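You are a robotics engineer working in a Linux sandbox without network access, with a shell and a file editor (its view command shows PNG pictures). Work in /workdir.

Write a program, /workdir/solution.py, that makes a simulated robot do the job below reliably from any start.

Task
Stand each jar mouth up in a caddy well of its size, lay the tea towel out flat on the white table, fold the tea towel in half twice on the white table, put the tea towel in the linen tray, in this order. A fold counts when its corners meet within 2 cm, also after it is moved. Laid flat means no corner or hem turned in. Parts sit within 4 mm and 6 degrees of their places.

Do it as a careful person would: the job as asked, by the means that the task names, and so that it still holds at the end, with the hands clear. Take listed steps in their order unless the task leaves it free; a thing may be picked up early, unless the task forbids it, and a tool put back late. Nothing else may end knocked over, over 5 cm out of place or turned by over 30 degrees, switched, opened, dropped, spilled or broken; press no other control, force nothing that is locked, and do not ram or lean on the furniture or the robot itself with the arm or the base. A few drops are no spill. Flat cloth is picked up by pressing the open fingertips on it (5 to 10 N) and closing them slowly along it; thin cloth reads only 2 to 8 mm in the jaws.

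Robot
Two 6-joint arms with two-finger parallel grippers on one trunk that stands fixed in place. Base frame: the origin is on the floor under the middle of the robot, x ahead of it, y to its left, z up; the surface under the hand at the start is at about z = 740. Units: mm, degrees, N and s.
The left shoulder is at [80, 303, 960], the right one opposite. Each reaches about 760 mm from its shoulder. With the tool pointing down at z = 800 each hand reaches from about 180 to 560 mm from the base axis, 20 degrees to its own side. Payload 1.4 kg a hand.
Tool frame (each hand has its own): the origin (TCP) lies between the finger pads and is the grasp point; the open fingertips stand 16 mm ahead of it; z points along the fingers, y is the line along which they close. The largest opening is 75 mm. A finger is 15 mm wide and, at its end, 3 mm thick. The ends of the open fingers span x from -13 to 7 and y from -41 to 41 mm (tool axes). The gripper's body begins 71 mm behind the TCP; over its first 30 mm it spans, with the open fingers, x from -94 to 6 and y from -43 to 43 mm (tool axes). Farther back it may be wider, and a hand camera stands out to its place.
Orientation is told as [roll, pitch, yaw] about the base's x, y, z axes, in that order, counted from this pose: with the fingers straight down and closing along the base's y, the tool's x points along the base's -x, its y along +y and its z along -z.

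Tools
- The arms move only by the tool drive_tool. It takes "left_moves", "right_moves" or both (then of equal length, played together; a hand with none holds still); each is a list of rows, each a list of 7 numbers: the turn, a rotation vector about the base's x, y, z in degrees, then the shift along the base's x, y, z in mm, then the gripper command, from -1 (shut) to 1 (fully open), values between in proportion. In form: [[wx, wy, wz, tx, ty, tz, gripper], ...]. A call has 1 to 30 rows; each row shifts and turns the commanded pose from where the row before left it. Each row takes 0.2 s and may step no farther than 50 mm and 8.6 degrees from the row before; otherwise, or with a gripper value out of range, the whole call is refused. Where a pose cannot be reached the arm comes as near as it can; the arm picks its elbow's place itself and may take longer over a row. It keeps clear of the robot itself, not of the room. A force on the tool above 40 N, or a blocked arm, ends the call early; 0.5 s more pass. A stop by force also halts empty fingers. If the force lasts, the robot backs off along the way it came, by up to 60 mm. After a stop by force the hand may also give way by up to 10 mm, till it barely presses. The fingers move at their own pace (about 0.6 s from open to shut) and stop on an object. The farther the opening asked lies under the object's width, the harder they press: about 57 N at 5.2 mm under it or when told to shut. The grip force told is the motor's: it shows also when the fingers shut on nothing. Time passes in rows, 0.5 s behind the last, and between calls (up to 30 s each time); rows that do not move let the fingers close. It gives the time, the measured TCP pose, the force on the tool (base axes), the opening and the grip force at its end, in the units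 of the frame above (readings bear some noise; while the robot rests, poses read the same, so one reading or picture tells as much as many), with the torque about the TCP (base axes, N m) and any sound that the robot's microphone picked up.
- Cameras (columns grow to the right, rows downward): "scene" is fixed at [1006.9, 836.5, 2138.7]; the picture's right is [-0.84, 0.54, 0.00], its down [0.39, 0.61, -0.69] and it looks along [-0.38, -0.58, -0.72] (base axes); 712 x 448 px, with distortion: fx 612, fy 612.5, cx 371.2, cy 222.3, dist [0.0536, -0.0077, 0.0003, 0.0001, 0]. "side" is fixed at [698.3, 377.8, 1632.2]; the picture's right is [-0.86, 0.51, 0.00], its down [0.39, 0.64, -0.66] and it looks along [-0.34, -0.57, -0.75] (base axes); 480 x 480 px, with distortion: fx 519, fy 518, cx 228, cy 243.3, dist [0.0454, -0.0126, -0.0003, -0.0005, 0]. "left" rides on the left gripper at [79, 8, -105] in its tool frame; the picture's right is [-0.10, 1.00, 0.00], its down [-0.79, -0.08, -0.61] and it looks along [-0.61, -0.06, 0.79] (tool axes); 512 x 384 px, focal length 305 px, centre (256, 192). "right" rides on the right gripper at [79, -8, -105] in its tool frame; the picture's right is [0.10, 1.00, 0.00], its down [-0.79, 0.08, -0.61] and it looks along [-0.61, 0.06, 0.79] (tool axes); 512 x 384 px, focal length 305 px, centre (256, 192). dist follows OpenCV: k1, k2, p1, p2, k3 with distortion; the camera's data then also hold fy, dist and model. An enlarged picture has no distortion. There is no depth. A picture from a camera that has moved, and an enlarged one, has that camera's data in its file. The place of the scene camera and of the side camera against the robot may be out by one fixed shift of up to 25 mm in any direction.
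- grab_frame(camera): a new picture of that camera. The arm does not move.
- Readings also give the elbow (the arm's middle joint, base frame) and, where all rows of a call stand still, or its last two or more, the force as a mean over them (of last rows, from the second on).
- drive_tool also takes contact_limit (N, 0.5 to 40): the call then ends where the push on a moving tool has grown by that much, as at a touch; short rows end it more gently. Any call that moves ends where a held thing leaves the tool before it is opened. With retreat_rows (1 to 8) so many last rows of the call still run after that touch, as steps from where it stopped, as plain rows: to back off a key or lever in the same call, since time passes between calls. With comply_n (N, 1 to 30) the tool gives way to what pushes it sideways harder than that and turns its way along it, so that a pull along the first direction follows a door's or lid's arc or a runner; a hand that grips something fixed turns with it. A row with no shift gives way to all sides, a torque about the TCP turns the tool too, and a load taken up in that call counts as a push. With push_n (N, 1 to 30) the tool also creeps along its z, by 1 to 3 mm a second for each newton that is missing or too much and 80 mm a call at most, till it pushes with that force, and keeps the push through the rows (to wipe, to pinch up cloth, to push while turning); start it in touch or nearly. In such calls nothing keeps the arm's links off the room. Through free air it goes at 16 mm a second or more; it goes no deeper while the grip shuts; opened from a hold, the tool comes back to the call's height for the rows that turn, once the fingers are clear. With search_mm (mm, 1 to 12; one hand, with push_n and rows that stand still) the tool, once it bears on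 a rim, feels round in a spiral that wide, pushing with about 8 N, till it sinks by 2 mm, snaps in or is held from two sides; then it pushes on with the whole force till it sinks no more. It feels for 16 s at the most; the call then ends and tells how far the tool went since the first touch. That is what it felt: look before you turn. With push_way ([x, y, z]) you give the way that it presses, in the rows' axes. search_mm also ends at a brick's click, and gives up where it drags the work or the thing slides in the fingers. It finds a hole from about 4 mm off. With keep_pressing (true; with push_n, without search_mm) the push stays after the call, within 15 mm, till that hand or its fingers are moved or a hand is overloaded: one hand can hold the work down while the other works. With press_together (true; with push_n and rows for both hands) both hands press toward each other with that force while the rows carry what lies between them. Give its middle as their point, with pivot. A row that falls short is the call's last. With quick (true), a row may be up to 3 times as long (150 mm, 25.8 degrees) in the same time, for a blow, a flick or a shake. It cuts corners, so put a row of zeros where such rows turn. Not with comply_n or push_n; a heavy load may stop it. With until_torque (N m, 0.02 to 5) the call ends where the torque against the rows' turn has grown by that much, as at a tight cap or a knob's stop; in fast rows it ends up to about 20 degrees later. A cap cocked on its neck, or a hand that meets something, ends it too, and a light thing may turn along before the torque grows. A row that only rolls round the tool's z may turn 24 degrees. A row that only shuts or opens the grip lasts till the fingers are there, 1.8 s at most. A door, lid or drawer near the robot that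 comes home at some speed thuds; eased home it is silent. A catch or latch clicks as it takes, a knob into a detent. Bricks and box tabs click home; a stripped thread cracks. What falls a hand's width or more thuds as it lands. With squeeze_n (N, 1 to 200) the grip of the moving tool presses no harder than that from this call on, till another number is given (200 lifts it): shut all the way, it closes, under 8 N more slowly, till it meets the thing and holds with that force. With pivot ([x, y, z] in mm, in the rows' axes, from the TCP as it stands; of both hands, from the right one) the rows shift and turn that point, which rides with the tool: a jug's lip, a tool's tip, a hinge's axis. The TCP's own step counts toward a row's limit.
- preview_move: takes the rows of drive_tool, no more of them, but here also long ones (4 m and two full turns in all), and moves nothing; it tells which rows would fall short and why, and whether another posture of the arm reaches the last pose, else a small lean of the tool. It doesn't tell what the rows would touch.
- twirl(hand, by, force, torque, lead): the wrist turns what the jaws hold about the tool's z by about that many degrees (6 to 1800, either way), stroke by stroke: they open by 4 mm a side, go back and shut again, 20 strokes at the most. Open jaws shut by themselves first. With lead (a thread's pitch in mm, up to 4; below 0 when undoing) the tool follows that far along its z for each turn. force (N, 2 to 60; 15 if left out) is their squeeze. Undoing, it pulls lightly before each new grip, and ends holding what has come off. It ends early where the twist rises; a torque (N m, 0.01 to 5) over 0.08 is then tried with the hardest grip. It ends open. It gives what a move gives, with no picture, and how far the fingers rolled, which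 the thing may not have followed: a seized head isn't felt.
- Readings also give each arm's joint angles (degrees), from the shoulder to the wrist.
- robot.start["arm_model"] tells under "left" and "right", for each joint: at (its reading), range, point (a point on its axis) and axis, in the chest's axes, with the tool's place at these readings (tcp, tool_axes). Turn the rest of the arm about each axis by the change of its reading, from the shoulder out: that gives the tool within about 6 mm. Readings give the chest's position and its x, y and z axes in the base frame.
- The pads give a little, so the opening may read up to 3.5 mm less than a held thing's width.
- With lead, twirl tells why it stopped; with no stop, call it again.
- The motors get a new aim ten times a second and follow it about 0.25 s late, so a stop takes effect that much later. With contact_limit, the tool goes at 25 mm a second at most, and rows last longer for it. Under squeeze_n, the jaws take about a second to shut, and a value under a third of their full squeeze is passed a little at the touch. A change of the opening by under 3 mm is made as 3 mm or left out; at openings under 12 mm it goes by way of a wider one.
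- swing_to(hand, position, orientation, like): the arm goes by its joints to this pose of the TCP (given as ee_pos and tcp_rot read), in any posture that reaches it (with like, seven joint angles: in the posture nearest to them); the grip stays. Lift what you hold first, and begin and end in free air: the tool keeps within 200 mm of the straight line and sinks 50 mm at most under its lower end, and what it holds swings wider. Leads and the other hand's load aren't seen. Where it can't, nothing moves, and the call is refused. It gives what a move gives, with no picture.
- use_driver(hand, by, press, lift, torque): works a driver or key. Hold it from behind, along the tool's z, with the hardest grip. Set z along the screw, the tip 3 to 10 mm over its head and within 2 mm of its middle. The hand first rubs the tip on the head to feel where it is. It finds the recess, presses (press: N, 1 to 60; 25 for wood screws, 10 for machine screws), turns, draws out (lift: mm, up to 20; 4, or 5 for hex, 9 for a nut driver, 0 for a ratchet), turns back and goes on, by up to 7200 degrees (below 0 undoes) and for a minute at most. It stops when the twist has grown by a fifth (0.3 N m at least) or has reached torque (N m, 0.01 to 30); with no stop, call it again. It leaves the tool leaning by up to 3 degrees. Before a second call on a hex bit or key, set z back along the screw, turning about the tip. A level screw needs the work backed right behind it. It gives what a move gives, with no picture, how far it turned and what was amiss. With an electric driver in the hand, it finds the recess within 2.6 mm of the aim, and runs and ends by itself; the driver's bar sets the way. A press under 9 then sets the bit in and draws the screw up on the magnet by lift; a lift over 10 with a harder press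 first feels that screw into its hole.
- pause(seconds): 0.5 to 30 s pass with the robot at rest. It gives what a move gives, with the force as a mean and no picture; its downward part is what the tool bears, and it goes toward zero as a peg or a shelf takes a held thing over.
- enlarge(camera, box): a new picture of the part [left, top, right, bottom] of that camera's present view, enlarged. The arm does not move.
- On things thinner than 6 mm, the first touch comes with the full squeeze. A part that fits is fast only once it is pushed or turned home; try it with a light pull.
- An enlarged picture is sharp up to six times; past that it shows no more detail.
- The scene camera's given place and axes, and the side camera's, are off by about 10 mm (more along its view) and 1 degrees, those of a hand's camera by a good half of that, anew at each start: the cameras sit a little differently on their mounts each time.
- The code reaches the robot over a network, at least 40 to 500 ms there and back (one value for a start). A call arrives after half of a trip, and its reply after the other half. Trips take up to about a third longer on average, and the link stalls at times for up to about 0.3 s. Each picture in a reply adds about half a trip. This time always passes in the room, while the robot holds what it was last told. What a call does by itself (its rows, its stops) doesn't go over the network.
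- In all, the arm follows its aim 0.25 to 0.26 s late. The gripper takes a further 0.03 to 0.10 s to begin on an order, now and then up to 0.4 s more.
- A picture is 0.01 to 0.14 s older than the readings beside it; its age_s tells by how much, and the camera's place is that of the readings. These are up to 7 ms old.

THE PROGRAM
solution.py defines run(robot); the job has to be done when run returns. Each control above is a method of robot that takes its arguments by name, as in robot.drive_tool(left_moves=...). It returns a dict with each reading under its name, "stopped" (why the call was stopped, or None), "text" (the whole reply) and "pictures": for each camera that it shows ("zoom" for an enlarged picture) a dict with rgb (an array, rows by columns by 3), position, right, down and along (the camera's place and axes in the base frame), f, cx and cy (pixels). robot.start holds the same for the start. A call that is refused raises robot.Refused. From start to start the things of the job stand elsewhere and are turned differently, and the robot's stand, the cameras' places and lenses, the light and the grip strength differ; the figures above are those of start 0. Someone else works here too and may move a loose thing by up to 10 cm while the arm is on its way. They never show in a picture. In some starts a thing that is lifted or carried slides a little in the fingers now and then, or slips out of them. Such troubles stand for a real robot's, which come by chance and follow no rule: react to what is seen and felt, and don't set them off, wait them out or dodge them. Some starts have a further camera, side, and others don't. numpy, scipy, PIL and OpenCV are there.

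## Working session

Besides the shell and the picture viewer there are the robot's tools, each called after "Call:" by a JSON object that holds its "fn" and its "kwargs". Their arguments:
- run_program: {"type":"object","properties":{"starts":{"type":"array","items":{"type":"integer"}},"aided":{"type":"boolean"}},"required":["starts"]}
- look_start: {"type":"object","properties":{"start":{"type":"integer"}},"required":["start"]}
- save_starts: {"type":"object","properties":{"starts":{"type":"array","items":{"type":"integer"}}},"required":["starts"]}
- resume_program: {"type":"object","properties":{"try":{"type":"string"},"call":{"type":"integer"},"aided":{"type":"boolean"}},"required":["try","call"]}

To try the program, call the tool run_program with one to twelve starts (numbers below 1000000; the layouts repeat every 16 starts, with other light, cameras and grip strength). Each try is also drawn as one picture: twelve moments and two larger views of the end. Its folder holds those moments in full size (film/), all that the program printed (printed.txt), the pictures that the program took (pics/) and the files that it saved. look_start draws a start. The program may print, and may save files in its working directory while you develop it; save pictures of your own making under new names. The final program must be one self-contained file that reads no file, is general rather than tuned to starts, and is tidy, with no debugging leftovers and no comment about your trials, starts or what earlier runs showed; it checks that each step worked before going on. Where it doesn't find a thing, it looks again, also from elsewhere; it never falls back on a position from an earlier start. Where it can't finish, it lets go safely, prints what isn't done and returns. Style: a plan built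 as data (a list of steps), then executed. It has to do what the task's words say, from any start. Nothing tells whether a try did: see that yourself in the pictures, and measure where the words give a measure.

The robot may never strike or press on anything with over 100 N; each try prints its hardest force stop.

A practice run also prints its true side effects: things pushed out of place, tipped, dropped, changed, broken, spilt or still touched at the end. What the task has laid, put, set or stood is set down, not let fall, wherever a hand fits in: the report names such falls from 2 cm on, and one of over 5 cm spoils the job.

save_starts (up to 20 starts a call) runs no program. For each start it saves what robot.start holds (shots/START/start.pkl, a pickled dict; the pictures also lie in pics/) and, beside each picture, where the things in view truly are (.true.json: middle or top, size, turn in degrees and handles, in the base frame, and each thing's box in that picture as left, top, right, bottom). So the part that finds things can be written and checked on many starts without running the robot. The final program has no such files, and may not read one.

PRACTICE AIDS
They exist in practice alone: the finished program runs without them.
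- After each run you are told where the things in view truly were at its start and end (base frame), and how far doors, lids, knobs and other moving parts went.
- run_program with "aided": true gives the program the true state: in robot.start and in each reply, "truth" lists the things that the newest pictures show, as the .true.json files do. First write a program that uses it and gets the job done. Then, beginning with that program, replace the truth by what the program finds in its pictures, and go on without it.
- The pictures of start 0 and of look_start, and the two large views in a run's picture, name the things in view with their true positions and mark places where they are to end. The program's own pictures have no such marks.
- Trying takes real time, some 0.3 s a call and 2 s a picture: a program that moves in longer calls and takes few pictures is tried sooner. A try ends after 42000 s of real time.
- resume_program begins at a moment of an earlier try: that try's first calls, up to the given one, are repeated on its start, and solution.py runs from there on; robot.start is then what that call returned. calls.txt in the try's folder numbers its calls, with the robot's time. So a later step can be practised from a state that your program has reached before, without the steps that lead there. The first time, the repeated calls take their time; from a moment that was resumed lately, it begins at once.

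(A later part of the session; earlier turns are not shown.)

```bash
cd /workdir; cat dev/x_full.py; cat dev/kit3.py; cat dev/kit6.py; cat dev/x_r.py
```

```text
TIME_CAP=4500
class Enough(Exception): pass
def instrument(robot,st):
    if robot.truth: trace_jars(robot,st)
    watch_work(st,'folds')
    old=TowelWork.haul
    def haul(self,choices):
        if time.time()-SPY.t0>TIME_CAP: raise Enough()
        return old(self,choices)
    TowelWork.haul=haul
    trace('better_places',lambda r,*a:[(round(c),m[:2].round(),round(bearing(ax[:,0])/DEG)) for c,m,ax in r] or ...)
    trace('has_moved',lambda r,*a:r or ...,Towel)
    trace('align',lambda r,w,*a:round(w.offset),TowelWork)
def experiment(robot):
    plain=make_plan
    def traced_plan(st):
        instrument(robot,st); plan=plain(st)
        for k,step in enumerate(plan):
            def action(f=step.action,step=step,k=k):
                say('STEP',step.aim)
                try: f()
                except Trouble as e: say('STEP FAILED',e); raise
                except Enough: raise
                except Exception: print(traceback.format_exc()); raise
                save(st,'step%d'%k)
            step.action=action
        return plan
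    globals()['make_plan']=traced_plan
    try: real_run(robot)
    except Enough: say('ENOUGH')
def towel_truth(st,robot):
    t=robot.known['tea towel']; f=truth_map(st,robot)
    return np.array([f(c) for c in t['own_corners']])
def draw_towel(st,tw,name,true=None,haul=None):
    g=Grid(tw.middle,280,1.25); im=np.dstack([g.merge(tw.views,CLOTH_Z,lambda c:c[...,k]) for k in (2,1,0)])
    im=np.ascontiguousarray(np.clip(im*1.1,0,255).astype(np.uint8)); P=lambda p:tuple(g.to_cells(p).round().astype(int).tolist())
    for p in tw.outline: cv2.circle(im,P(p),0,(0,255,255),1)
    for a,b,al in [(h.start,h.end,h.alignment) for h in tw.hems()]:
        cv2.line(im,P(a),P(b),(0,200,0) if al>.4 else (0,0,255),1); cv2.putText(im,'%.0f %.2f'%(norm(b-a),al),P((a+b)/2-left_of(unit(b-a))*25-[40,0,0]),0,.45,(0,0,0),1)
    if true is not None:
        for k,c in enumerate(true): cv2.circle(im,P(c),3,(255,0,255),-1); cv2.putText(im,'%d:%.0f'%(k,c[2]-740),P(c),0,.45,(255,0,255),1)
    if haul:
        for p in haul.pulls.values(): u=heading(p.outward[0])*p.kind.opening/2; s=p.track[0]+p.kind.lead*heading(p.outward[0]); cv2.line(im,P(s-u),P(s+u),(0,100,255),3); cv2.line(im,P(p.track[0]),P(p.track[-1]),(0,100,255),1)
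    cv2.putText(im,name[:-4],(3,14),0,.5,(0,0,220),1); cv2.imwrite(name,im)
def kind_name(k): return next((n for n,v in globals().items() if isinstance(v,Pinch) and (v.opening,v.lead,v.drop,v.force)==(k.opening,k.lead,k.drop,k.force)),'?').replace('_PINCH','')
def show_haul(h):
    return '%s %s c%.1f gap%.0f turn%.0f '%(type(h).__name__,kind_name(h.pulls[h.arms[0]].kind),h.cost,min(h.mutual_gap,999),h.turn/DEG)+' '.join('%s %s>%s'%(p.arm.name[0],p.track[0,:2].astype(int),p.track[-1,:2].astype(int)) for p in h.pulls.values())
def restore(robot,path):
    import types
    m=types.ModuleType('sol'); sys.modules['sol']=m; m.__dict__.update({k:v for k,v in globals().items() if isinstance(v,type)})
    st,known=pickle.load(open(path,'rb')); st.rig.robot=robot; robot.known={**known,**robot.known}; return st
def take_over(robot,path):
    st=restore(robot,path)
    for a in st.arms: a.take(robot.start); a.opening=a.width; st.rig.resync(a)
    return st
FILM=[]; CORNERS=[]
def film(st,around,cams,label='',name='film1.png',cols=5):
    for c in cams:
        v=st.look(st.cameras[c.strip('!')]) if c.endswith('!') else st.look(st.cameras[c],around) if c in st.cameras else None
        im=np.zeros((234,312,3),np.uint8)
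        if v:
            x=v.rgb[0:255,86:426] if c.endswith('!') else v.rgb; k=min(312/x.shape[1],234/x.shape[0]); x=cv2.resize(x,None,fx=k,fy=k,interpolation=cv2.INTER_AREA)[:234,:312]; im[:x.shape[0],:x.shape[1]]=x[...,::-1]
        cv2.putText(im,f'{label} {c}',(3,14),0,.5,(0,0,220),1); FILM.append(im)
    r=FILM+[0*FILM[0]]*(-len(FILM)%cols); cv2.imwrite(name,np.vstack([np.hstack(r[i:i+cols]) for i in range(0,len(r),cols)]))
def local(c,way): return ((c-c.mean(0))@np.array([way,left_of(way),UP]).T).round().astype(int).tolist()
def gaps(c):
    d=norm(c[:,None]-c); return [int(round(d[i,j])) for i,j in ((0,1),(3,2),(0,3),(1,2),(0,2),(1,3))]
def state(st):
    if not SPY.truth: return ()
    c=towel_truth(st,SPY); return (c-[0,0,740]).round().astype(int).tolist(),gaps(c)
def grips(h): return [(a.name[0],a.width,round(a.grip_force)) for a in h.arms]
def variant():
    n=int(open('/tmp/variant').read()); open('/tmp/variant','w').write(str(n+1)); say('VARIANT',n); return n
def watch_work(st,filming=True):
    """logging around the real code"""
    def seen(tw,*a,**k):
        tw.tag='t%03d'%SPY.n; c=towel_truth(st,SPY) if SPY.truth else None; draw_towel(st,tw,tw.tag+'.png',c); st.last_towel=tw
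        r=tw.tag,'area %.2f seen %.2f rag %.0f'%(tw.area/TOWEL_AREA,tw.share_seen,tw.raggedness),'sides',side_lengths(tw.corners).round()
        if SPY.truth: r+=('true',gaps(c),(c[:,2]-740).round(),'err',norm(tw.corners[:,None,:2]-c[:,:2]).min(0).round(),SPY.known['tea towel'].get('lies_open'))
        save(st,tw.tag)
        return r
    trace('see_towel',seen)
    def sighted(s,h,arm):
        mark=h.pulls[arm].mark; t=''
        if not mark: return ...
        if SPY.truth: c=towel_truth(st,SPY); t=((c[np.argsort(norm(c-mark.corner))[:2]]-mark.corner)@mark.hems.T).round().tolist()
        return arm.name,(mark.hems@s).round(1),'true corners',t
    trace('sight',sighted,Haul)
    def shot(h,label,cams):
        if filming and not isinstance(h,(Slide,Nudge)) and (filming!='folds' or h.pulls[h.arms[0]].kind.strictness>3): film(st,surroundings(at_height(np.mean([p.track[-1] for p in h.pulls.values()],0),TABLE_Z),190),cams,label)
    miss=lambda h,arms,k:[(a.tip-a.tip_at(h.posture(a,k))).round().astype(int).tolist() for a in arms]
    trace('pinch',lambda r,h,arms:(shot(h,'shut',[arms[0].name+'!']),miss(h,arms,1),grips(h),*state(st))[1:],Haul)
    trace('clamp',lambda r,h,*a:(grips(h),*state(st)),Haul)
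    trace('gather',lambda r,h,arms,k:...,Haul)
    trace('carry',lambda r,h:(miss(h,h.arms,-2),grips(h),*state(st)),Haul)
    def wrap_run(C):
        old=C.run
        def run(h,towel):
            say('HAUL',show_haul(h))
            if getattr(towel,'tag',0) and C is not Hooking: draw_towel(st,towel,towel.tag+'.png',towel_truth(st,SPY) if SPY.truth else None,h)
            try: old(h,towel)
            except Trouble as e: say('haul TROUBLE',e); raise
            shot(h,'free',[h.arms[0].name+'!'] if C is Hooking else ['scene'])
            if SPY.truth:
                way=unit(at_height(h.pulls[h.arms[-1]].sweep,0.)+1e-6); c=towel_truth(st,SPY); say('done',*state(st),grips(h) if C is Hooking else '',('local',local(c,way)) if np.ptp(c,axis=0).max()<80 else '')
        C.run=run
    for C in (Haul,Slide,Nudge,Towing,Hooking,Doubling): wrap_run(C)
    def drawn(K,top,label):
        p,H=K.patch.corner,K.patch.hems; Z=1.5; N=int(101*Z); v=K.view
        im=np.ascontiguousarray(sample(v.rgb,v.project(p+square(np.arange(N)/Z-30)@H),0)[...,::-1]); P=lambda q:tuple(((K.patch.own(q)+30)*Z).round().astype(int).tolist())
        M=np.zeros((N,N),np.uint8); q=((K.patch.own(K.points)+30)*Z).round().astype(int).clip(0,N-1); M[q[:,1],q[:,0]]=1
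        cv2.drawContours(im,cv2.findContours(M,cv2.RETR_EXTERNAL,cv2.CHAIN_APPROX_NONE)[0],-1,(0,255,255),1)
        for h in top.hems: cv2.line(im,P(top.corner),P(top.corner+25*h),(0,0,255),1)
        t=''
        if SPY.truth:
            c=towel_truth(st,SPY); near=[k for k in np.argsort(c[:,2]) if norm(c[k]-p)<70]
            for k in near: cv2.circle(im,P(c[k]),2,(255,0,255),-1)
            t=' '.join('c%d%s'%(k,K.patch.own(c[k]).round().astype(int).tolist()) for k in near)
        cv2.putText(im,'%d %s'%(SPY.n,label),(2,11),0,.4,(0,0,220),1); CORNERS.append(im)
        r=CORNERS+[0*im]*(-len(CORNERS)%10); cv2.imwrite('corners.png',np.vstack([np.hstack(r[i:i+10]) for i in range(0,len(r),10)]))
        return '%s at %s top %s true %s'%(label,p[:2].round(),K.patch.own(top.corner).round(),t)
    trace('single_layer',lambda r,K:drawn(K,r[0],'f%.1f'%r[1]),Corner)
    gen=Corner.ledges; Corner.ledges=lambda K:list(gen(K))
    trace('ledges',lambda r,K:drawn(K,r[0].top,'%.0f@%d %.0f@%d'%(r[0].width,r[0].place,r[1].width,r[1].place)),Corner)
    trace('send',lambda r,*a,**k:r and r[:150] or ...,Rig)
def experiment(robot):
    st=take_over(robot,'/workdir/runs/076_start34/t343.pk'); v=variant(); robot.pause(seconds=.5); watch_work(st,'folds')
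    trace('better_places',lambda r,*a:[(round(c),m[:2].round(),round(bearing(ax[:,0])/DEG)) for c,m,ax in r] or ...)
    w=TowelWork(st); w.ways=np.array([[-.7,.7,0],[0,-1,0],[1,0,0.]]); w.align=lambda s:0
    def stack(t):
        c=towel_truth(st,SPY)[[3,2,1,0]]; say('STACK',t,gaps(c),c[0].round(),((c-c[0])@turn_about(2,bearing(w.ways[-1]))).round().astype(int).tolist())
    plain=Haul.clamp
    def clamp(h,arm,*a):
        stack('in'); say((arm.tip-h.pulls[arm].track[1]).round(1)); film(st,surroundings(arm.tip,60),['side',arm.name+'!'],'in'); plain(h,arm,*a); say(grips(h),(arm.tip-h.pulls[arm].track[1]).round(1)); stack('shut'); film(st,surroundings(arm.tip,60),['side',arm.name+'!'],'shut')
    Haul.clamp=clamp
    trace('press',lambda r,h,arms,f:(stack('down'),isinstance(h,Towing) and film(st,surroundings(arms[0].tip,60),[arms[0].name+'!'],'down'),(arms[0].tip-h.pulls[arms[0]].track[0]).round(1))[2],Haul)
    trace('advance',lambda r,h,*a,**k:(stack('there'),film(st,surroundings(h.arms[0].tip,90),['side',h.arms[0].name+'!'],'there'),grips(h))[2],Haul)
    old=Towing.run
    def run(h,towel):
        say('HAUL',show_haul(h))
        try: old(h,towel)
        except Trouble as e: say('TROUBLE',e); st.let_go()
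        stack('end'); st.park(); film(st,surroundings(h.pulls[h.arms[0]].track[-1],170),['side','scene'],'end'); raise SystemExit
    Towing.run=run
    try: w.stow()
    except SystemExit: pass
```

```bash
cd /workdir; cat dev/pick.py; cat dev/t89.py; for d in runs/092_start*; do echo $d $(ls $d/t*.png | sed 's/.*\/t//;s/.png//' | tr '\n' ' '); done; cat src/45*
```

```text
# pick.py COLS RUN start:tag,tag ...
import sys,os,cv2,numpy as np
cols=int(sys.argv[1]); run=sys.argv[2]; ims=[]; H=min(449,1560//cols)
for a in sys.argv[3:]:
    s,tags=a.split(':')
    for t in tags.split(','):
        im=cv2.imread(f'/workdir/runs/{run}_start{s}/t{t}.png'); cv2.putText(im,f's{s}',(60,16),0,.6,(0,0,200),2); ims.append(cv2.resize(im,(H,H),interpolation=cv2.INTER_AREA))
ims+=[0*ims[0]]*(-len(ims)%cols); cv2.imwrite('/workdir/view/a.png',np.vstack([np.hstack(ims[i:i+cols]) for i in range(0,len(ims),cols)]))
import sys; sys.path.insert(0,'/workdir/dev')
import sol,pickle,numpy as np,time
from sol import *
st,_=pickle.load(open(sys.argv[1],'rb'))
R=st.room; print(R.table.place, R.caddy.place, R.tray.place)
for x,y in ((420,0),(460,0)):
  for yaw in (0,30,45,60,75,90,105,120,135,150):
    ax=turn_about(2,yaw*DEG); c=np.array([x,y,TABLE_Z])+np.array([[1,1,0],[-1,1,0],[-1,-1,0],[1,-1,0]])*[194,155,0]@ax.T
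    ob=Oblong(c,np.array([ax[:,0]+ax[:,1]])/1.41); t=time.time()
    opts=sorted(halvings(st,ob)); h=best_haul(st,opts[:10],enough=2)
    gap=R.open_table(rectangle_outline(ob.half,0,40,None,0).points@ob.axes.T+ob.middle).min()
    print(x,y,'long side at',yaw,'gap %.0f'%gap,'opt %.0f'%opts[0].cost,('c%.1f turn %.0f'%(h.cost,h.turn/DEG),[(p.arm.name[0],p.track[0,:2].astype(int).tolist(),p.track[-1,:2].astype(int).tolist()) for p in h.pulls.values()]) if h else None,'%.0fs'%(time.time()-t),flush=True)
runs/092_start65 169 194 217 245 267 290 315 337 360 383 398 420 475 498 520 567 589 611 633 655 682 705 728 755 778
runs/092_start66 243 272 304 327 362 395 418 443 467 500 522 545 568 595 619 642 665 688 712 759 782 831
runs/092_start67 178 202 227 251 288 310 337 359 381 403 426 448 470 496 518 540 566 590 612 647 670 694 717 740
runs/092_start68 177 202 227 250 274 298 322 354 379 403 427 460 486 513 537 561 595 619 659 694 720 746 771 797 832
runs/092_start69 228 254 278 302 344 379 412 434 456 478 517 539 597 627 649 683 705 751 782 807 848 873 894 965
runs/092_start70 175 201 235 257 279 309 347 369 432 451 477 495 520 541 560 578 597
runs/092_start71 167 193 217 239 265 289 313 336 359 383 408 434 459 488 512 538 577 600 622 644 666
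runs/092_start72 172 197 221 259 285 309 333 365 410 435 462 494 519 545 570 592 619 642
runs/092_start73 183 207 233
runs/092_start75 178 207 239 260 292 315 335 356 391 410 424 449 473 496 519 543 574 595 619 646 671 699 718 747
runs/092_start77 294 318 355 375
runs/092_start79 174 200 224 270 294 318 341 366 388 410 442 466 489 524 549 584 618 651 673 705 740 762 784 831 853 877
# ---------------------------------------------------------------------------------------- the room

SAFE_RADIUS, SAFE_HEIGHT = 490.0, TABLE_Z + 105


class Room:
    """What is known to stand around the robot."""

    def __init__(self):
        self.table = self.tray = self.caddy = self.jars = None
        self.towel = np.zeros((0, 2))

    @property
    def free_wells(self):
        return [well for well in range(len(WELL_PLACES)) if all(jar.well != well for jar in self.jars)]

    def move_caddy(self, place):
        self.caddy.place[:] = place
        for jar in self.jars:
            if jar.well is not None:
                jar.foot = well_foot(self.caddy, jar.well)

    def from_towel(self, points):
        """Level distance from points to the towel, as it was last seen."""
        return KDTree(self.towel).query(points[..., :2])[0]

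    def floor(self, point):
        """The height at which things lie there."""
        return TRAY_FLOOR if self.tray.outside(point) < 0 else TABLE_Z

    def open_table(self, points):
        """How far the bare table reaches round points on it."""
        return np.min([self.free_space(points), self.tray.outside(points), -self.table.outside(points)], axis=0)

    def before_wall(self, points):
        """How far points lie short of the wall, which runs along the table's far edge."""
        away = self.table.axes[:, 1] * np.sign(self.table.axes[:, 1] @ self.table.middle)
        return TABLE_HALF[1] - (points - self.table.middle) @ away

    def free_space(self, points, ignore=()):
        """Distance from points to the nearest thing, the table's top aside."""
        height = points[..., 2]
        beside = abs(points[..., :2] - TRUNK_MIDDLE) - TRUNK_HALF
        gaps = [outside_prism(outside_prism(beside[..., 0], beside[..., 1]),
                              np.maximum(height - TRUNK_TOP, TRUNK_BOTTOM - height)),
                norm(points[..., :2] - MAST_PLACE) - MAST_RADIUS - 30]
        if self.table:
            gaps.append(self.before_wall(points))
        if self.caddy and self.caddy not in ignore:
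            gaps.append(outside_prism(self.caddy.outside(points), height - CADDY_TOP))
        if self.tray:
            gaps.append(outside_prism(abs(self.tray.outside(points) + 2) - 2, height - TRAY_TOP))
        if self.jars is None:
            gaps.append(height - SAFE_HEIGHT)
        for jar in self.jars or ():
            if jar not in ignore:
                gaps.append(jar.distance(points))
        return np.min(gaps, axis=0)

    def clearance(self, arm, joints, opening=FULL_OPENING, ignore=(), lift=0.0):
        """Distance from an arm to the nearest thing.

        The fingertips may touch the table, and count as higher by `lift` against all else.
        """
        centres, radii = arm.balls(joints, opening)
        over_table = centres[..., 2] - TABLE_Z + np.where(radii < 6, 25, 0)
        gaps = np.minimum(self.free_space(centres + np.outer(radii < 9, lift * UP), ignore), over_table)
        if not self.table:
            gaps = np.minimum(gaps, SAFE_RADIUS - norm((centres - arm.base)[..., :2]))
        return np.minimum((gaps - radii).min(axis=-1), arm.own_gap(centres, radii))


def gap_between(arm, joints, other, other_joints, openings=(FULL_OPENING, FULL_OPENING)):
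    """Distance between the two arms, as they are or, if that is less, as the robot reads them."""
    return np.minimum(*(ball_gap(*arm.balls(joints - share * arm.offset, openings[0]),
                                 *other.balls(other_joints - share * other.offset, openings[1])) for share in (0, 1)))


def ball_gap(mine, my_radii, theirs, their_radii):
    squares = ((mine ** 2).sum(-1)[..., :, None] + (theirs ** 2).sum(-1)[..., None, :]
               - 2 * mine @ np.swapaxes(theirs, -1, -2))
    sway = LIMB_SWAY * (np.arange(len(my_radii)) >= HAND_COUNT)
    return (np.sqrt(np.maximum(squares, 0)) - (my_radii + sway)[:, None] - their_radii - sway).min(axis=(-1, -2))
```

```bash
cd /workdir; python3 dev/pick.py 6 092 65:169,194,217,245,267,290 66:243,272,304,327,362,395 67:178,202,227,251,288,310 68:177,202,227,250,274,298 69:228,254,278,302,344,379 70:175,201,235,257,279,309
```

```text
(no output)
```

View /workdir/view/a.png

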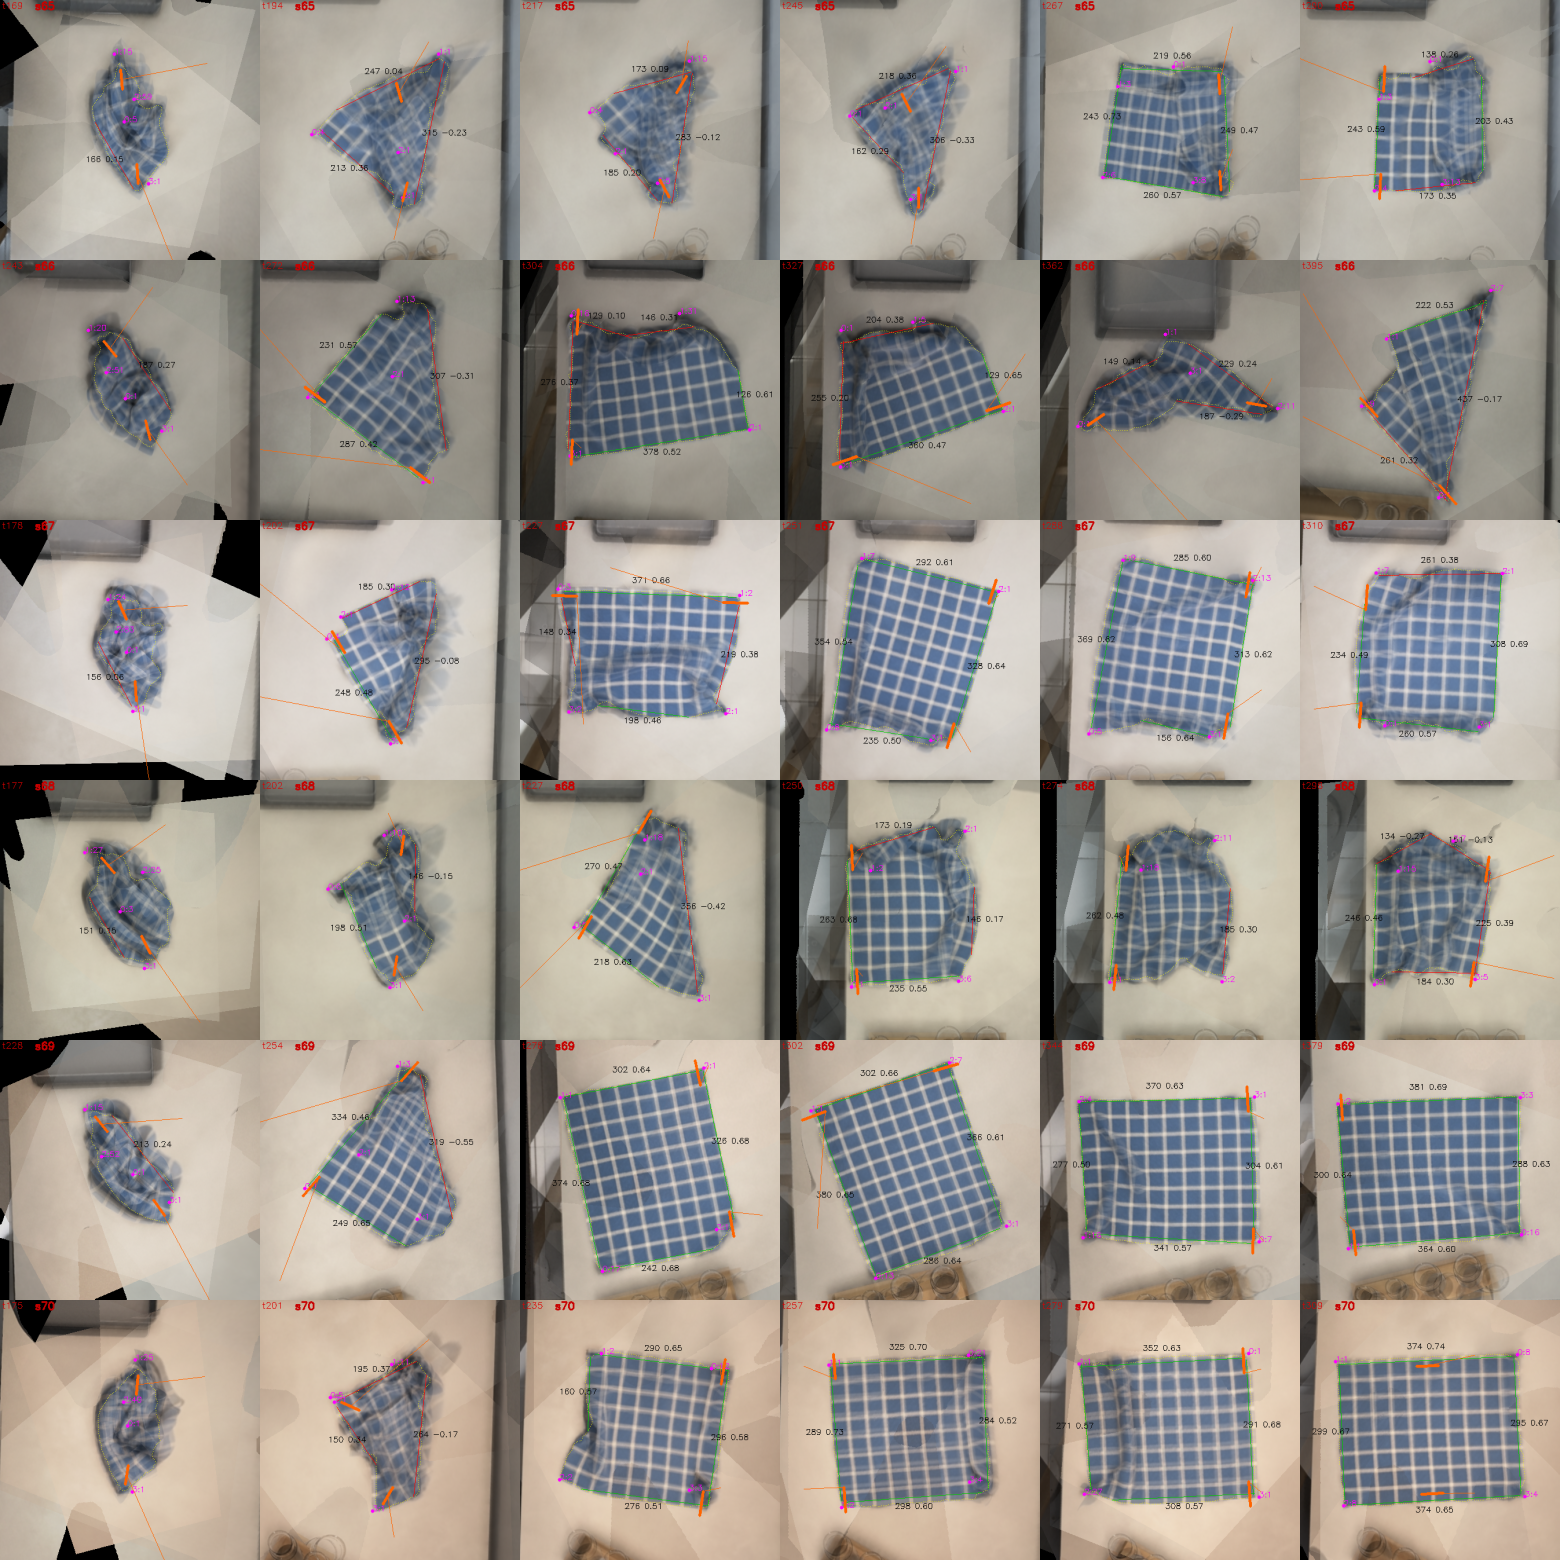

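```bash
cd /workdir; cp -r src dev/old/src_2200; cat > /tmp/e.py <<'EOF'
import sys; sys.path.insert(0,'/workdir/dev')
from ed import *
sub('72_towel_haul.py',
("np.ceil((self.span(last) - self.span(first)) / 35)","np.ceil((self.span(last) - self.span(first)) / 25)"),
('''class Hooking(Haul):''','''class Spreading(Haul):
    """A crumpled hem may be a short or a long one. If the hands part as for a long one, less cloth hangs from them."""

    def stretch(self, first, last):
        super().stretch(first, last)
        pull = self.pulls[self.arms[0]]
        if self.span(last) + 2 * pull.kind.depth < (TOWEL_WIDTH + TOWEL_LENGTH) / 2:
            return
        floor, lowered = pull.track[-1, 2], {}
        share = (pull.track[TOP, 2] - TABLE_Z - TOWEL_WIDTH) / (pull.track[TOP, 2] - floor)
        for arm, path in self.paths.items():
            heights = (arm.tip_at(path)[:, 2] - floor) * (np.arange(len(path)) >= last)
            heights[-2 * SUBSTEPS:] = 0
            lowered[arm] = arm.shift_tip(path, -share * np.outer(heights, UP))
        if all(self.room.clearance(arm, path[last:], pull.kind.opening).min() > 2 for arm, path in lowered.items()):
            self.paths = lowered


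class Hooking(Haul):'''))
between('74_towel_steps.py','def hem_spreads','def tip_spreads','''def hem_spreads(station, towel, corners, hem, kind):
    """Ways to hang the towel from the ends of a straight stretch of its outline, and to lay it down.

    Unless it shows which side of the towel that is, there is room for either.
    """
    along = unit(hem.end - hem.start)
    grips, outwards, marks = zip(*(corner_grip(towel, corners, end, way * along, left_of(along), kind.depth)
                                   for end, way in ((hem.start, 1), (hem.end, -1))))
    is_long = norm(hem.end - hem.start) > TOWEL_WIDTH + 15
    is_short = not is_long and ((towel.outline - hem.start) @ left_of(along)).max() > TOWEL_WIDTH + 35
    size = np.where([is_short, is_long], TOWEL_WIDTH, TOWEL_LENGTH)
    options = lays(station, np.array(grips), outwards, unit(grips[1] - grips[0]), size, kind, size[0] - 2 * kind.depth + 30)
    for option in options:
        option.make = Haul if is_long or is_short else Spreading
        for pull, mark in zip(option.pulls, marks):
            pull.mark = mark
    return options


''')
sub('74_towel_steps.py',
("{70: 0, 30: 4, -70: 22}","{70: 0, 25: 4}"),
("ahead, behind = max(0.3 * kind.drag, 0), max(0.7 * kind.drag, -60)\n    outline = rectangle_outline((front + (ahead + behind) / 2, size[0] / 2), 0, 40, None, 0).points + [(ahead - behind) / 2, 0, 0]",
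 "outline = rectangle_outline((front + kind.drag / 2, size[0] / 2), 0, 40, None, 0).points - [0.2 * kind.drag, 0, 0]"),
("return hem.flaw / 8 + 8 * min(","return hem.flaw / 8 - 25 * hem.alignment + 8 * min("),
("hem.alignment > 0.28 and 220 <","hem.alignment > 0.3 and 160 <"))
EOF
python3 /tmp/e.py; python3 build.py x_full.py; cat > dev/t94.py <<'EOF'
# offline: which spreading hauls are feasible on saved states
import sys,glob; sys.path.insert(0,'/workdir/dev')
import sol,pickle,numpy as np,time
from sol import *
for a in sys.argv[2:]:
  s,tags=a.split(':')
  for t in tags.split(','):
    st,known=pickle.load(open(f'/workdir/runs/{sys.argv[1]}_start{s}/t{t}.pk','rb')); tw=st.last_towel; t0=time.time()
    print(s,t,'area %.2f'%(tw.area/TOWEL_AREA))
    for hem in tw.hems():
        if not(hem.alignment>.3 and 160<norm(hem.end-hem.start)<410): continue
        out=[]
        for drag in DRAG_COSTS:
            o=sorted(hem_spreads(st,tw,[],hem,replace(CORNER_PINCH,drag=drag))); h=best_haul(st,o,enough=1)
            out.append('drag %d opt %.0f '%(drag,o[0].cost)+('%s c%.0f turn %.0f lay %.0f'%(type(h).__name__[:4],h.cost+next(x.cost for x in o if x.pulls[0] is h.pulls[h.arms[0]]),h.turn/DEG,bearing(h.lay)/DEG) if h else 'NONE'))
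        print('   len %.0f al %.2f flaw %.0f faces %.0f | '%(norm(hem.end-hem.start),hem.alignment,hem.flaw,bearing(-left_of(hem.end-hem.start))/DEG),' | '.join(out),'%.0fs'%(time.time()-t0),flush=True)
EOF
(timeout 550 python3 dev/t94.py 092 65:194,267 66:272,304 67:202,227 > /tmp/o1 &  timeout 550 python3 dev/t94.py 092 68:227,250 69:254,278 70:201,235,257 > /tmp/o2; wait); cat /tmp/o1 /tmp/o2
```

```text
3546 linesTraceback (most recent call last):
  File "/workdir/dev/t94.py", line 8, in <module>
    st,known=pickle.load(open(f'/workdir/runs/{sys.argv[1]}_start{s}/t{t}.pk','rb')); tw=st.last_towel; t0=time.time()
                                                                                         ^^^^^^^^^^^^^
AttributeError: 'Station' object has no attribute 'last_towel'
Traceback (most recent call last):
  File "/workdir/dev/t94.py", line 8, in <module>
    st,known=pickle.load(open(f'/workdir/runs/{sys.argv[1]}_start{s}/t{t}.pk','rb')); tw=st.last_towel; t0=time.time()
                                                                                         ^^^^^^^^^^^^^
AttributeError: 'Station' object has no attribute 'last_towel'
```

```bash
cd /workdir; cat dev/harness.py; cat src/50*; ls runs/092_start65 | head -30
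```

```text
import sys,os,time,pickle,traceback,resource
np.set_printoptions(precision=2,suppress=True,linewidth=200)
class Spy:
    def __init__(s,robot):
        s.robot=robot; s.start=robot.start; s.Refused=robot.Refused; s.t0=time.time(); s.n=0; s.time=0; s.truth=robot.start.get('truth'); s.known={t['name']:t for t in s.truth or []}
        s.f=open('log.pk','wb'); s.note('start',{},robot.start)
    def note(s,name,k,r):
        r=dict(r); r['pictures']={c:dict(p,rgb=cv2.imencode('.png',p['rgb'],[cv2.IMWRITE_PNG_COMPRESSION,1])[1]) for c,p in r.get('pictures',{}).items()}
        pickle.dump((name,k,r),s.f); s.f.flush()
    def __getattr__(s,name):
        def call(**k):
            r=getattr(s.robot,name)(**k); s.n+=1; s.time=r.get('time',s.time); s.truth=r.get('truth') or s.truth; s.last=r; s.known.update({t['name']:t for t in s.truth or []})
            s.note(name,k,r); return r
        return call
    def thing(s,n): return [t for t in s.truth or [] if n in t['name']]
def say(*a):
    print('[%d %.0fs r%.0f c%.0f]'%(SPY.n,SPY.time,time.time()-SPY.t0,time.process_time()),*a,flush=True)
def startno(): return int(os.getcwd().split('start')[-1].split('_')[0])
def trace(name,show=lambda r,*a,**k:r,owner=None):
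    f=getattr(owner,name) if owner else globals()[name]
    def g(*a,**k):
        try: r=f(*a,**k)
        except Trouble as e: say(name,'TROUBLE',e); raise
        t=show(r,*a,**k)
        if t is not ...: say(name,t)
        return r
    if owner: setattr(owner,name,g)
    else: globals()[name]=g
real_run=globals().get('run')
def run(robot):
    global SPY
    SPY=Spy(robot); sys.stdout=open('out.txt','w')
    try: experiment(SPY)
    except Exception: print(traceback.format_exc())
    say('END maxrss',resource.getrusage(resource.RUSAGE_SELF).ru_maxrss//1024)
def dump(obj,name):
    import types
    m=types.ModuleType('sol'); sys.modules['sol']=m
    for k,v in list(globals().items()):
        if isinstance(v,type) and v.__module__ in('<run_path>','__main__','sol'): v.__module__='sol'; setattr(m,k,v)
    pickle.dump(obj,open(name,'wb'))
def save(st,name):
    r=st.rig.robot; st.rig.robot=None; t=st.__dict__.pop('last_towel',None); dump((st,SPY.known),name+'.pk'); st.rig.robot=r; st.last_towel=t; say('SAVED',name,'after call',SPY.n)
# -------------------------------------------------------------------------- getting about, looking

FOLDED = np.array([0, -35, 115, 75, 0, 0]) * DEG


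class Station:
    """The robot at its table: safe travel, pictures and the calibration."""

    def __init__(self, robot):
        self.rig, self.random = Rig(robot), np.random.default_rng(0)
        self.arms = self.rig.arms
        hands = {arm.name: arm for arm in self.arms}
        self.cameras = {name: Camera(name, picture, hands.get(name))
                        for name, picture in robot.start["pictures"].items()}
        self.forget()

    def forget(self):
        """Drops all that has been learnt of the room and the cameras."""
        self.room = Room()
        self.fixed = [camera for camera in self.cameras.values() if not camera.arm]
        self.calibration = Calibration(self.arms, self.cameras.values())

    def clearance(self, arm, joints, opening=FULL_OPENING, ignore=()):
        """Distance from an arm to the room and to the other arm as it stands."""
        other = self.rig.other(arm)
        return np.minimum(self.room.clearance(arm, joints, opening, ignore),
                          gap_between(arm, joints, other, other.joints, (opening, other.width)) - 5)

    def route(self, arm, goal, ignore=()):
        """A joint path to the goal that keeps clear, by way of raised postures if need be."""
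        start, opening = arm.joints, max(arm.opening, arm.width)
        ends = self.clearance(arm, np.array([start, goal]), opening, ignore)

        def detours(q):
            position, tool = arm.forward(q)
            poses = [position + 50 * UP, position + 110 * UP, position - 70 * tool[:, 2] + 40 * UP]
            postures = [q] + [arm.inverse(p, tool) for p in poses]
            postures += [q + np.array([swivel * arm.side, -lift, 0, 0, 0, 0]) * DEG
                         for swivel, lift in ((0, 15), (0, 30), (10, 3), (25, 0), (25, 20), (-25, 10))]
            postures += [np.append(q[0] + swivel * arm.side * DEG, FOLDED[1:]) for swivel in (0, 35)]
            return [p for p in postures if p is q or arm.slack(p) > 0]

        def length(vias):
            return abs(np.diff([start, *vias, goal], axis=0)).max(axis=1).sum()

        narrow = None
        for vias in sorted(itertools.product(detours(start), detours(goal)), key=length):
            legs = zip((start, *vias), (*vias, goal))
            path = np.vstack([np.linspace(a, b, int(abs(b - a).max() / (2.5 * DEG)) + 2) for a, b in legs])
            way = np.concatenate([[0], np.cumsum(norm(np.diff(arm.forward(path)[0], axis=0)))])
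            needed = np.minimum(22, np.minimum(ends[0] + 0.1 * way, ends[1] + 0.1 * (way[-1] - way)) - 3)
            gaps = self.clearance(arm, path, opening, ignore)
            if (gaps > needed).all():
                return path
            if narrow is None and (gaps > np.minimum(needed - 3, 10)).all():
                narrow = path
        if narrow is None:
            raise Trouble(f"the {arm.name} arm has no clear way")
        return narrow

    def travel(self, arm, goal, ignore=(), speed=1.0, rest=1):
        if abs(goal - arm.joints).max() > 1.5 * DEG:
            self.rig.follow({arm: self.route(arm, goal, ignore)}, speed, rest=rest)

    def visit(self, arm, postures):
        """Travels to the first of some postures to which there is a clear way; returns its number."""
        for number, posture in enumerate(postures[:6]):
            try:
                path = self.route(arm, posture)
            except Trouble:
                continue
            if abs(posture - arm.joints).max() > 1.5 * DEG:
                self.rig.follow({arm: path}, rest=2)
            return number
        raise Trouble(f"the {arm.name} arm has no clear way")

    def park(self, *arms, showing=np.zeros((0, 3))):
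        """Folds arms away, each where it hides least of some points from the fixed cameras."""
        waiting = list(arms or self.arms)
        for number, arm in enumerate(waiting):
            postures = FOLDED + np.outer([55, 90, 125, 20], [arm.side * DEG, 0, 0, 0, 0, 0])
            centres, radii = arm.balls(postures, arm.width)
            cost = 0.03 * abs(postures - arm.joints).max(axis=1) + [0, 0.03, 0.06, 0.06]
            for camera in self.fixed if len(showing) else ():
                eye = camera.pose()[0]
                beside = norm(np.cross(centres[:, :, None] - eye, unit(showing - eye)))
                cost += (beside < radii[:, None] + 15).any(axis=1).mean(axis=1)
            try:
                self.visit(arm, postures[np.argsort(cost + 9 * (self.clearance(arm, postures) < 25))])
            except Trouble:
                if number:
                    raise
                waiting += [self.rig.other(arm), arm]

    def let_go(self, *arms):
        """Opens hands and lifts those that are low off whatever is under them."""
        for arm in arms or self.arms:
            if arm.opening < FULL_OPENING:
                self.rig.set_jaws({arm: min(max(arm.width + 18, 45), FULL_OPENING)})
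            position, tool = arm.pose
            path = arm.inverse(np.linspace(position, at_height(position, SAFE_HEIGHT + 45), 12), tool)
            path = path[np.minimum.accumulate(arm.slack(path)) > min(arm.slack(arm.joints), 0) - 2 * DEG]
            if position[2] < SAFE_HEIGHT + 35:
                self.rig.follow({arm: path}, speed=0.4)
            arm.opening = FULL_OPENING

    def look(self, camera, around=None):
        """A new view; with points `around`, enlarged to what holds them, or None if they are out of sight."""
        if around is not None:
            pixels = camera.pixels(around, camera.pose())
            low, high = (np.clip(edge, 0, camera.size).astype(int) for edge in (pixels.min(0), pixels.max(0)))
            if (high - low).min() < 12:
                return None
            if (camera.size / (high - low)).min() > 1.3:
                reply = self.rig.call("enlarge", camera=camera.name, box=[*low.tolist(), *high.tolist()])
                return View(camera, reply["pictures"]["zoom"], self.arms)
        return View(camera, self.rig.call("grab_frame", camera=camera.name)["pictures"][camera.name], self.arms)

    def watch(self, around):
        """Views of some points from the fixed cameras."""
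        return [view for view in (self.look(camera, around) for camera in self.fixed) if view]

    def viewpoints(self, arm, points, weights=1.0, margin=15):
        """Clear postures that show much of some points, and how steeply they show each (0: not at all)."""
        camera = self.cameras[arm.name]
        joints = self.random.uniform([-1.1, -0.9, 0.7, 0, -0.6, -1.75], [1.1, 1.2, 2.6, 1.45, 0.6, 1.75], (12000, 6))
        joints[:, 0] += bearing(points.mean(axis=0) - arm.base)
        joints = joints[arm.slack(joints) > 0]
        eyes, axes = arm.camera(joints)
        seen = camera.clear_of_fingers(points, (eyes, axes), margin)
        best = np.argsort(-(seen * weights).sum(axis=1), kind="stable")[:500]
        best = best[self.clearance(arm, joints[best]) > 28]
        sight = unit(eyes[best, None] - points)
        steepness = seen[best] * sight[..., 2]
        for z in (TRUNK_BOTTOM, TRUNK_TOP):
            crossing = points + sight * (z - points[:, 2:]) / np.maximum(sight[..., 2:], 1e-3)
            steepness *= (abs(crossing[..., :2] - TRUNK_MIDDLE) > TRUNK_HALF).any(axis=-1) | (eyes[best, 2:] < z)
        return joints[best], steepness

    def overlook(self, arms, points, enlarged=False):
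        """Views, one for each arm listed, that together show as much of some points as can be."""
        views, times_seen = [], np.zeros(len(points))
        for arm in arms:
            weights = 1 / (1 + 3 * times_seen) ** 2
            joints, steepness = self.viewpoints(arm, points, weights)
            if not steepness.any():
                continue
            gain = np.sqrt(steepness) @ weights * (1 - 0.03 * abs(joints - arm.joints).max(axis=1))
            order = np.argsort(-gain)
            times_seen += steepness[order[self.visit(arm, joints[order])]]
            views.append(self.look(self.cameras[arm.name], surroundings(points, 30) if enlarged else None))
        return [view for view in views if view]


def surroundings(points, margin, rise=0.0):
    """The corners of boxes around points, for choosing what to enlarge."""
    steps = np.array(list(itertools.product((-margin, margin), (-margin, margin), (0, rise))))
    return (np.reshape(points, (-1, 1, 3)) + steps).reshape(-1, 3)


calls.txt
film
film.png
log.pk
out.txt
pics
printed.txt
solution.py
step0.pk
step1.pk
t169.pk
t169.png
t194.pk
t194.png
t217.pk
t217.png
t245.pk
t245.png
t267.pk
t267.png
t290.pk
t290.png
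t315.pk
t315.png
t337.pk
t337.png
t360.pk
t360.png
t383.pk
t383.png
```

```bash
cd /workdir; cat > dev/t94.py <<'EOF'
# offline: which spreading hauls are feasible for a synthetic crumpled hem
import sys,glob,types; sys.path.insert(0,'/workdir/dev')
import sol,pickle,numpy as np,time
from sol import *
for s in sys.argv[2:]:
  st,known=pickle.load(open(f'/workdir/runs/{sys.argv[1]}_start{s}/step1.pk','rb')); R=st.room; print(s,R.table.place.round(1),R.caddy.place.round(1),R.tray.place.round(1))
  for L,D in ((280,280),(370,290),(295,370)):
   for face in (0,50,90,130,180,-130,-90,-50):
    ax=turn_about(2,face*DEG); mid=np.array([420,0,TABLE_Z]); pts=mid+at_height(square(np.linspace(-.5,.5,80)).reshape(-1,2)*[D,L],0.)@ax.T
    tw=types.SimpleNamespace(points=pts,outline=pts); hem=Hem(mid+ax@[D/2,-L/2,0],mid+ax@[D/2,L/2,0],.6,0); t0=time.time(); out=[]
    for drag in DRAG_COSTS:
        o=sorted(hem_spreads(st,tw,[],hem,replace(CORNER_PINCH,drag=drag))); h=best_haul(st,o,enough=1)
        out.append('opt %3.0f '%(o[0].cost)+('c%3.0f turn %4.0f lay %4.0f'%(h.cost+next(x.cost for x in o if x.pulls[0] is h.pulls[h.arms[0]]),h.turn/DEG,bearing(h.lay)/DEG) if h else 'NONE                  '))
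    print('   len %.0f faces %4.0f | '%(L,face),' | '.join(out),'%.0fs'%(time.time()-t0),flush=True)
EOF
(timeout 570 python3 dev/t94.py 092 66 > /tmp/o1 &  timeout 570 python3 dev/t94.py 092 69 > /tmp/o2; wait); cat /tmp/o1 /tmp/o2
```

```text
66 [493.8 -31.2   1.6] [381.8 343.8   3.2] [ 397.8 -355.2    0. ]
   len 280 faces    0 |  opt  12 c 17 turn    0 lay    0 | opt   8 c 12 turn    0 lay    0 2s
   len 280 faces   50 |  opt  24 c 28 turn  -50 lay    0 | opt  20 c 24 turn  -50 lay    0 2s
   len 280 faces   90 |  opt  37 c 50 turn  -90 lay    0 | opt  34 c 45 turn  -90 lay    0 2s
   len 280 faces  130 |  opt  21 c 31 turn   50 lay  180 | opt  15 c 23 turn   50 lay  180 3s
   len 280 faces  180 |  opt  16 c 25 turn    0 lay  180 | opt   9 c 17 turn    0 lay  180 3s
   len 280 faces -130 |  opt  21 c 31 turn  -50 lay  180 | opt  15 c 23 turn  -50 lay  180 3s
   len 280 faces  -90 |  opt  37 c 50 turn -270 lay    0 | opt  34 c 46 turn -270 lay    0 2s
   len 280 faces  -50 |  opt  24 c 28 turn   50 lay    0 | opt  20 c 24 turn   50 lay    0 2s
   len 370 faces    0 |  opt  30 c 32 turn   10 lay   10 | opt  24 c 27 turn   20 lay   20 3s
   len 370 faces   50 |  opt  38 c 42 turn  -40 lay   10 | opt  32 c 36 turn  -30 lay   20 3s
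   len 370 faces   90 |  opt  49 c 65 turn   80 lay  170 | opt  43 c 58 turn   70 lay  160 3s
   len 370 faces  130 |  opt  35 NONE                   | opt  31 NONE                   8s
   len 370 faces  180 |  opt  30 c 36 turn   10 lay -170 | opt  27 c 32 turn   10 lay -170 3s
   len 370 faces -130 |  opt  35 NONE                   | opt  32 NONE                   2s
   len 370 faces  -90 |  opt  50 c 62 turn  -80 lay -170 | opt  44 c 57 turn  -70 lay -160 4s
   len 370 faces  -50 |  opt  39 c 45 turn   40 lay  -10 | opt  34 c 40 turn   30 lay  -20 3s
   len 295 faces    0 |  opt  14 c 18 turn    0 lay    0 | opt   8 c 12 turn    0 lay    0 2s
   len 295 faces   50 |  opt  28 NONE                   | opt  23 NONE                   15s
   len 295 faces   90 |  opt  38 c 80 turn   90 lay  180 | opt  33 c 71 turn   90 lay  180 3s
   len 295 faces  130 |  opt  23 NONE                   | opt  15 NONE                   7s
   len 295 faces  180 |  opt  18 c 29 turn    0 lay  180 | opt  10 c 20 turn    0 lay  180 3s
   len 295 faces -130 |  opt  23 NONE                   | opt  16 NONE                   2s
   len 295 faces  -90 |  opt  38 c 78 turn  -90 lay  180 | opt  33 c 69 turn  -90 lay  180 5s
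   len 295 faces  -50 |  opt  29 NONE                   | opt  23 NONE                   10s
69 [ 494.3 -154.1    1.5] [ 4.457e+02  2.742e+02 -2.000e-01] [ 382.3 -472.9    3.1]
   len 280 faces    0 |  opt  13 c 18 turn    0 lay    0 | opt   9 c 13 turn    0 lay    0 2s
   len 280 faces   50 |  opt  24 c 30 turn  -50 lay    0 | opt  20 c 25 turn  -50 lay    0 2s
   len 280 faces   90 |  opt  38 c 51 turn  -90 lay    0 | opt  34 c 46 turn  -90 lay    0 2s
   len 280 faces  130 |  opt  23 c 33 turn   50 lay  180 | opt  16 c 24 turn   50 lay  180 3s
   len 280 faces  180 |  opt  18 c 27 turn    0 lay  180 | opt  10 c 18 turn    0 lay  180 3s
   len 280 faces -130 |  opt  23 c 33 turn  -50 lay  180 | opt  16 c 24 turn  -50 lay  180 3s
   len 280 faces  -90 |  opt  38 c 49 turn -270 lay    0 | opt  34 c 44 turn -270 lay    0 2s
   len 280 faces  -50 |  opt  24 c 30 turn   50 lay    0 | opt  20 c 25 turn   50 lay    0 2s
   len 370 faces    0 |  opt  31 c 47 turn  -10 lay  -10 | opt  25 c 41 turn  -20 lay  -20 3s
   len 370 faces   50 |  opt  40 c 45 turn  -60 lay  -10 | opt  35 c 39 turn  -70 lay  -20 3s
   len 370 faces   90 |  opt  50 c 72 turn   80 lay  170 | opt  45 c 67 turn   70 lay  160 3s
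   len 370 faces  130 |  opt  36 NONE                   | opt  32 NONE                   5s
   len 370 faces  180 |  opt  30 c 36 turn  -10 lay  170 | opt  26 c 32 turn  -20 lay  160 3s
   len 370 faces -130 |  opt  36 NONE                   | opt  32 NONE                   2s
   len 370 faces  -90 |  opt  49 c 68 turn -100 lay  170 | opt  43 c 63 turn -100 lay  170 4s
   len 370 faces  -50 |  opt  39 c 43 turn   30 lay  -20 | opt  32 c 36 turn   30 lay  -20 3s
   len 295 faces    0 |  opt  14 c 19 turn    0 lay    0 | opt   9 c 13 turn    0 lay    0 2s
   len 295 faces   50 |  opt  30 NONE                   | opt  25 NONE                   7s
   len 295 faces   90 |  opt  38 c 88 turn   90 lay  180 | opt  34 c 78 turn   90 lay  180 3s
   len 295 faces  130 |  opt  26 NONE                   | opt  17 NONE                   7s
   len 295 faces  180 |  opt  20 c 31 turn    0 lay  180 | opt  11 c 21 turn    0 lay  180 2s
   len 295 faces -130 |  opt  25 NONE                   | opt  16 NONE                   2s
   len 295 faces  -90 |  opt  38 c 81 turn  -90 lay  180 | opt  34 c 71 turn  -90 lay  180 5s
   len 295 faces  -50 |  opt  28 NONE                   | opt  23 NONE                   19s
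```

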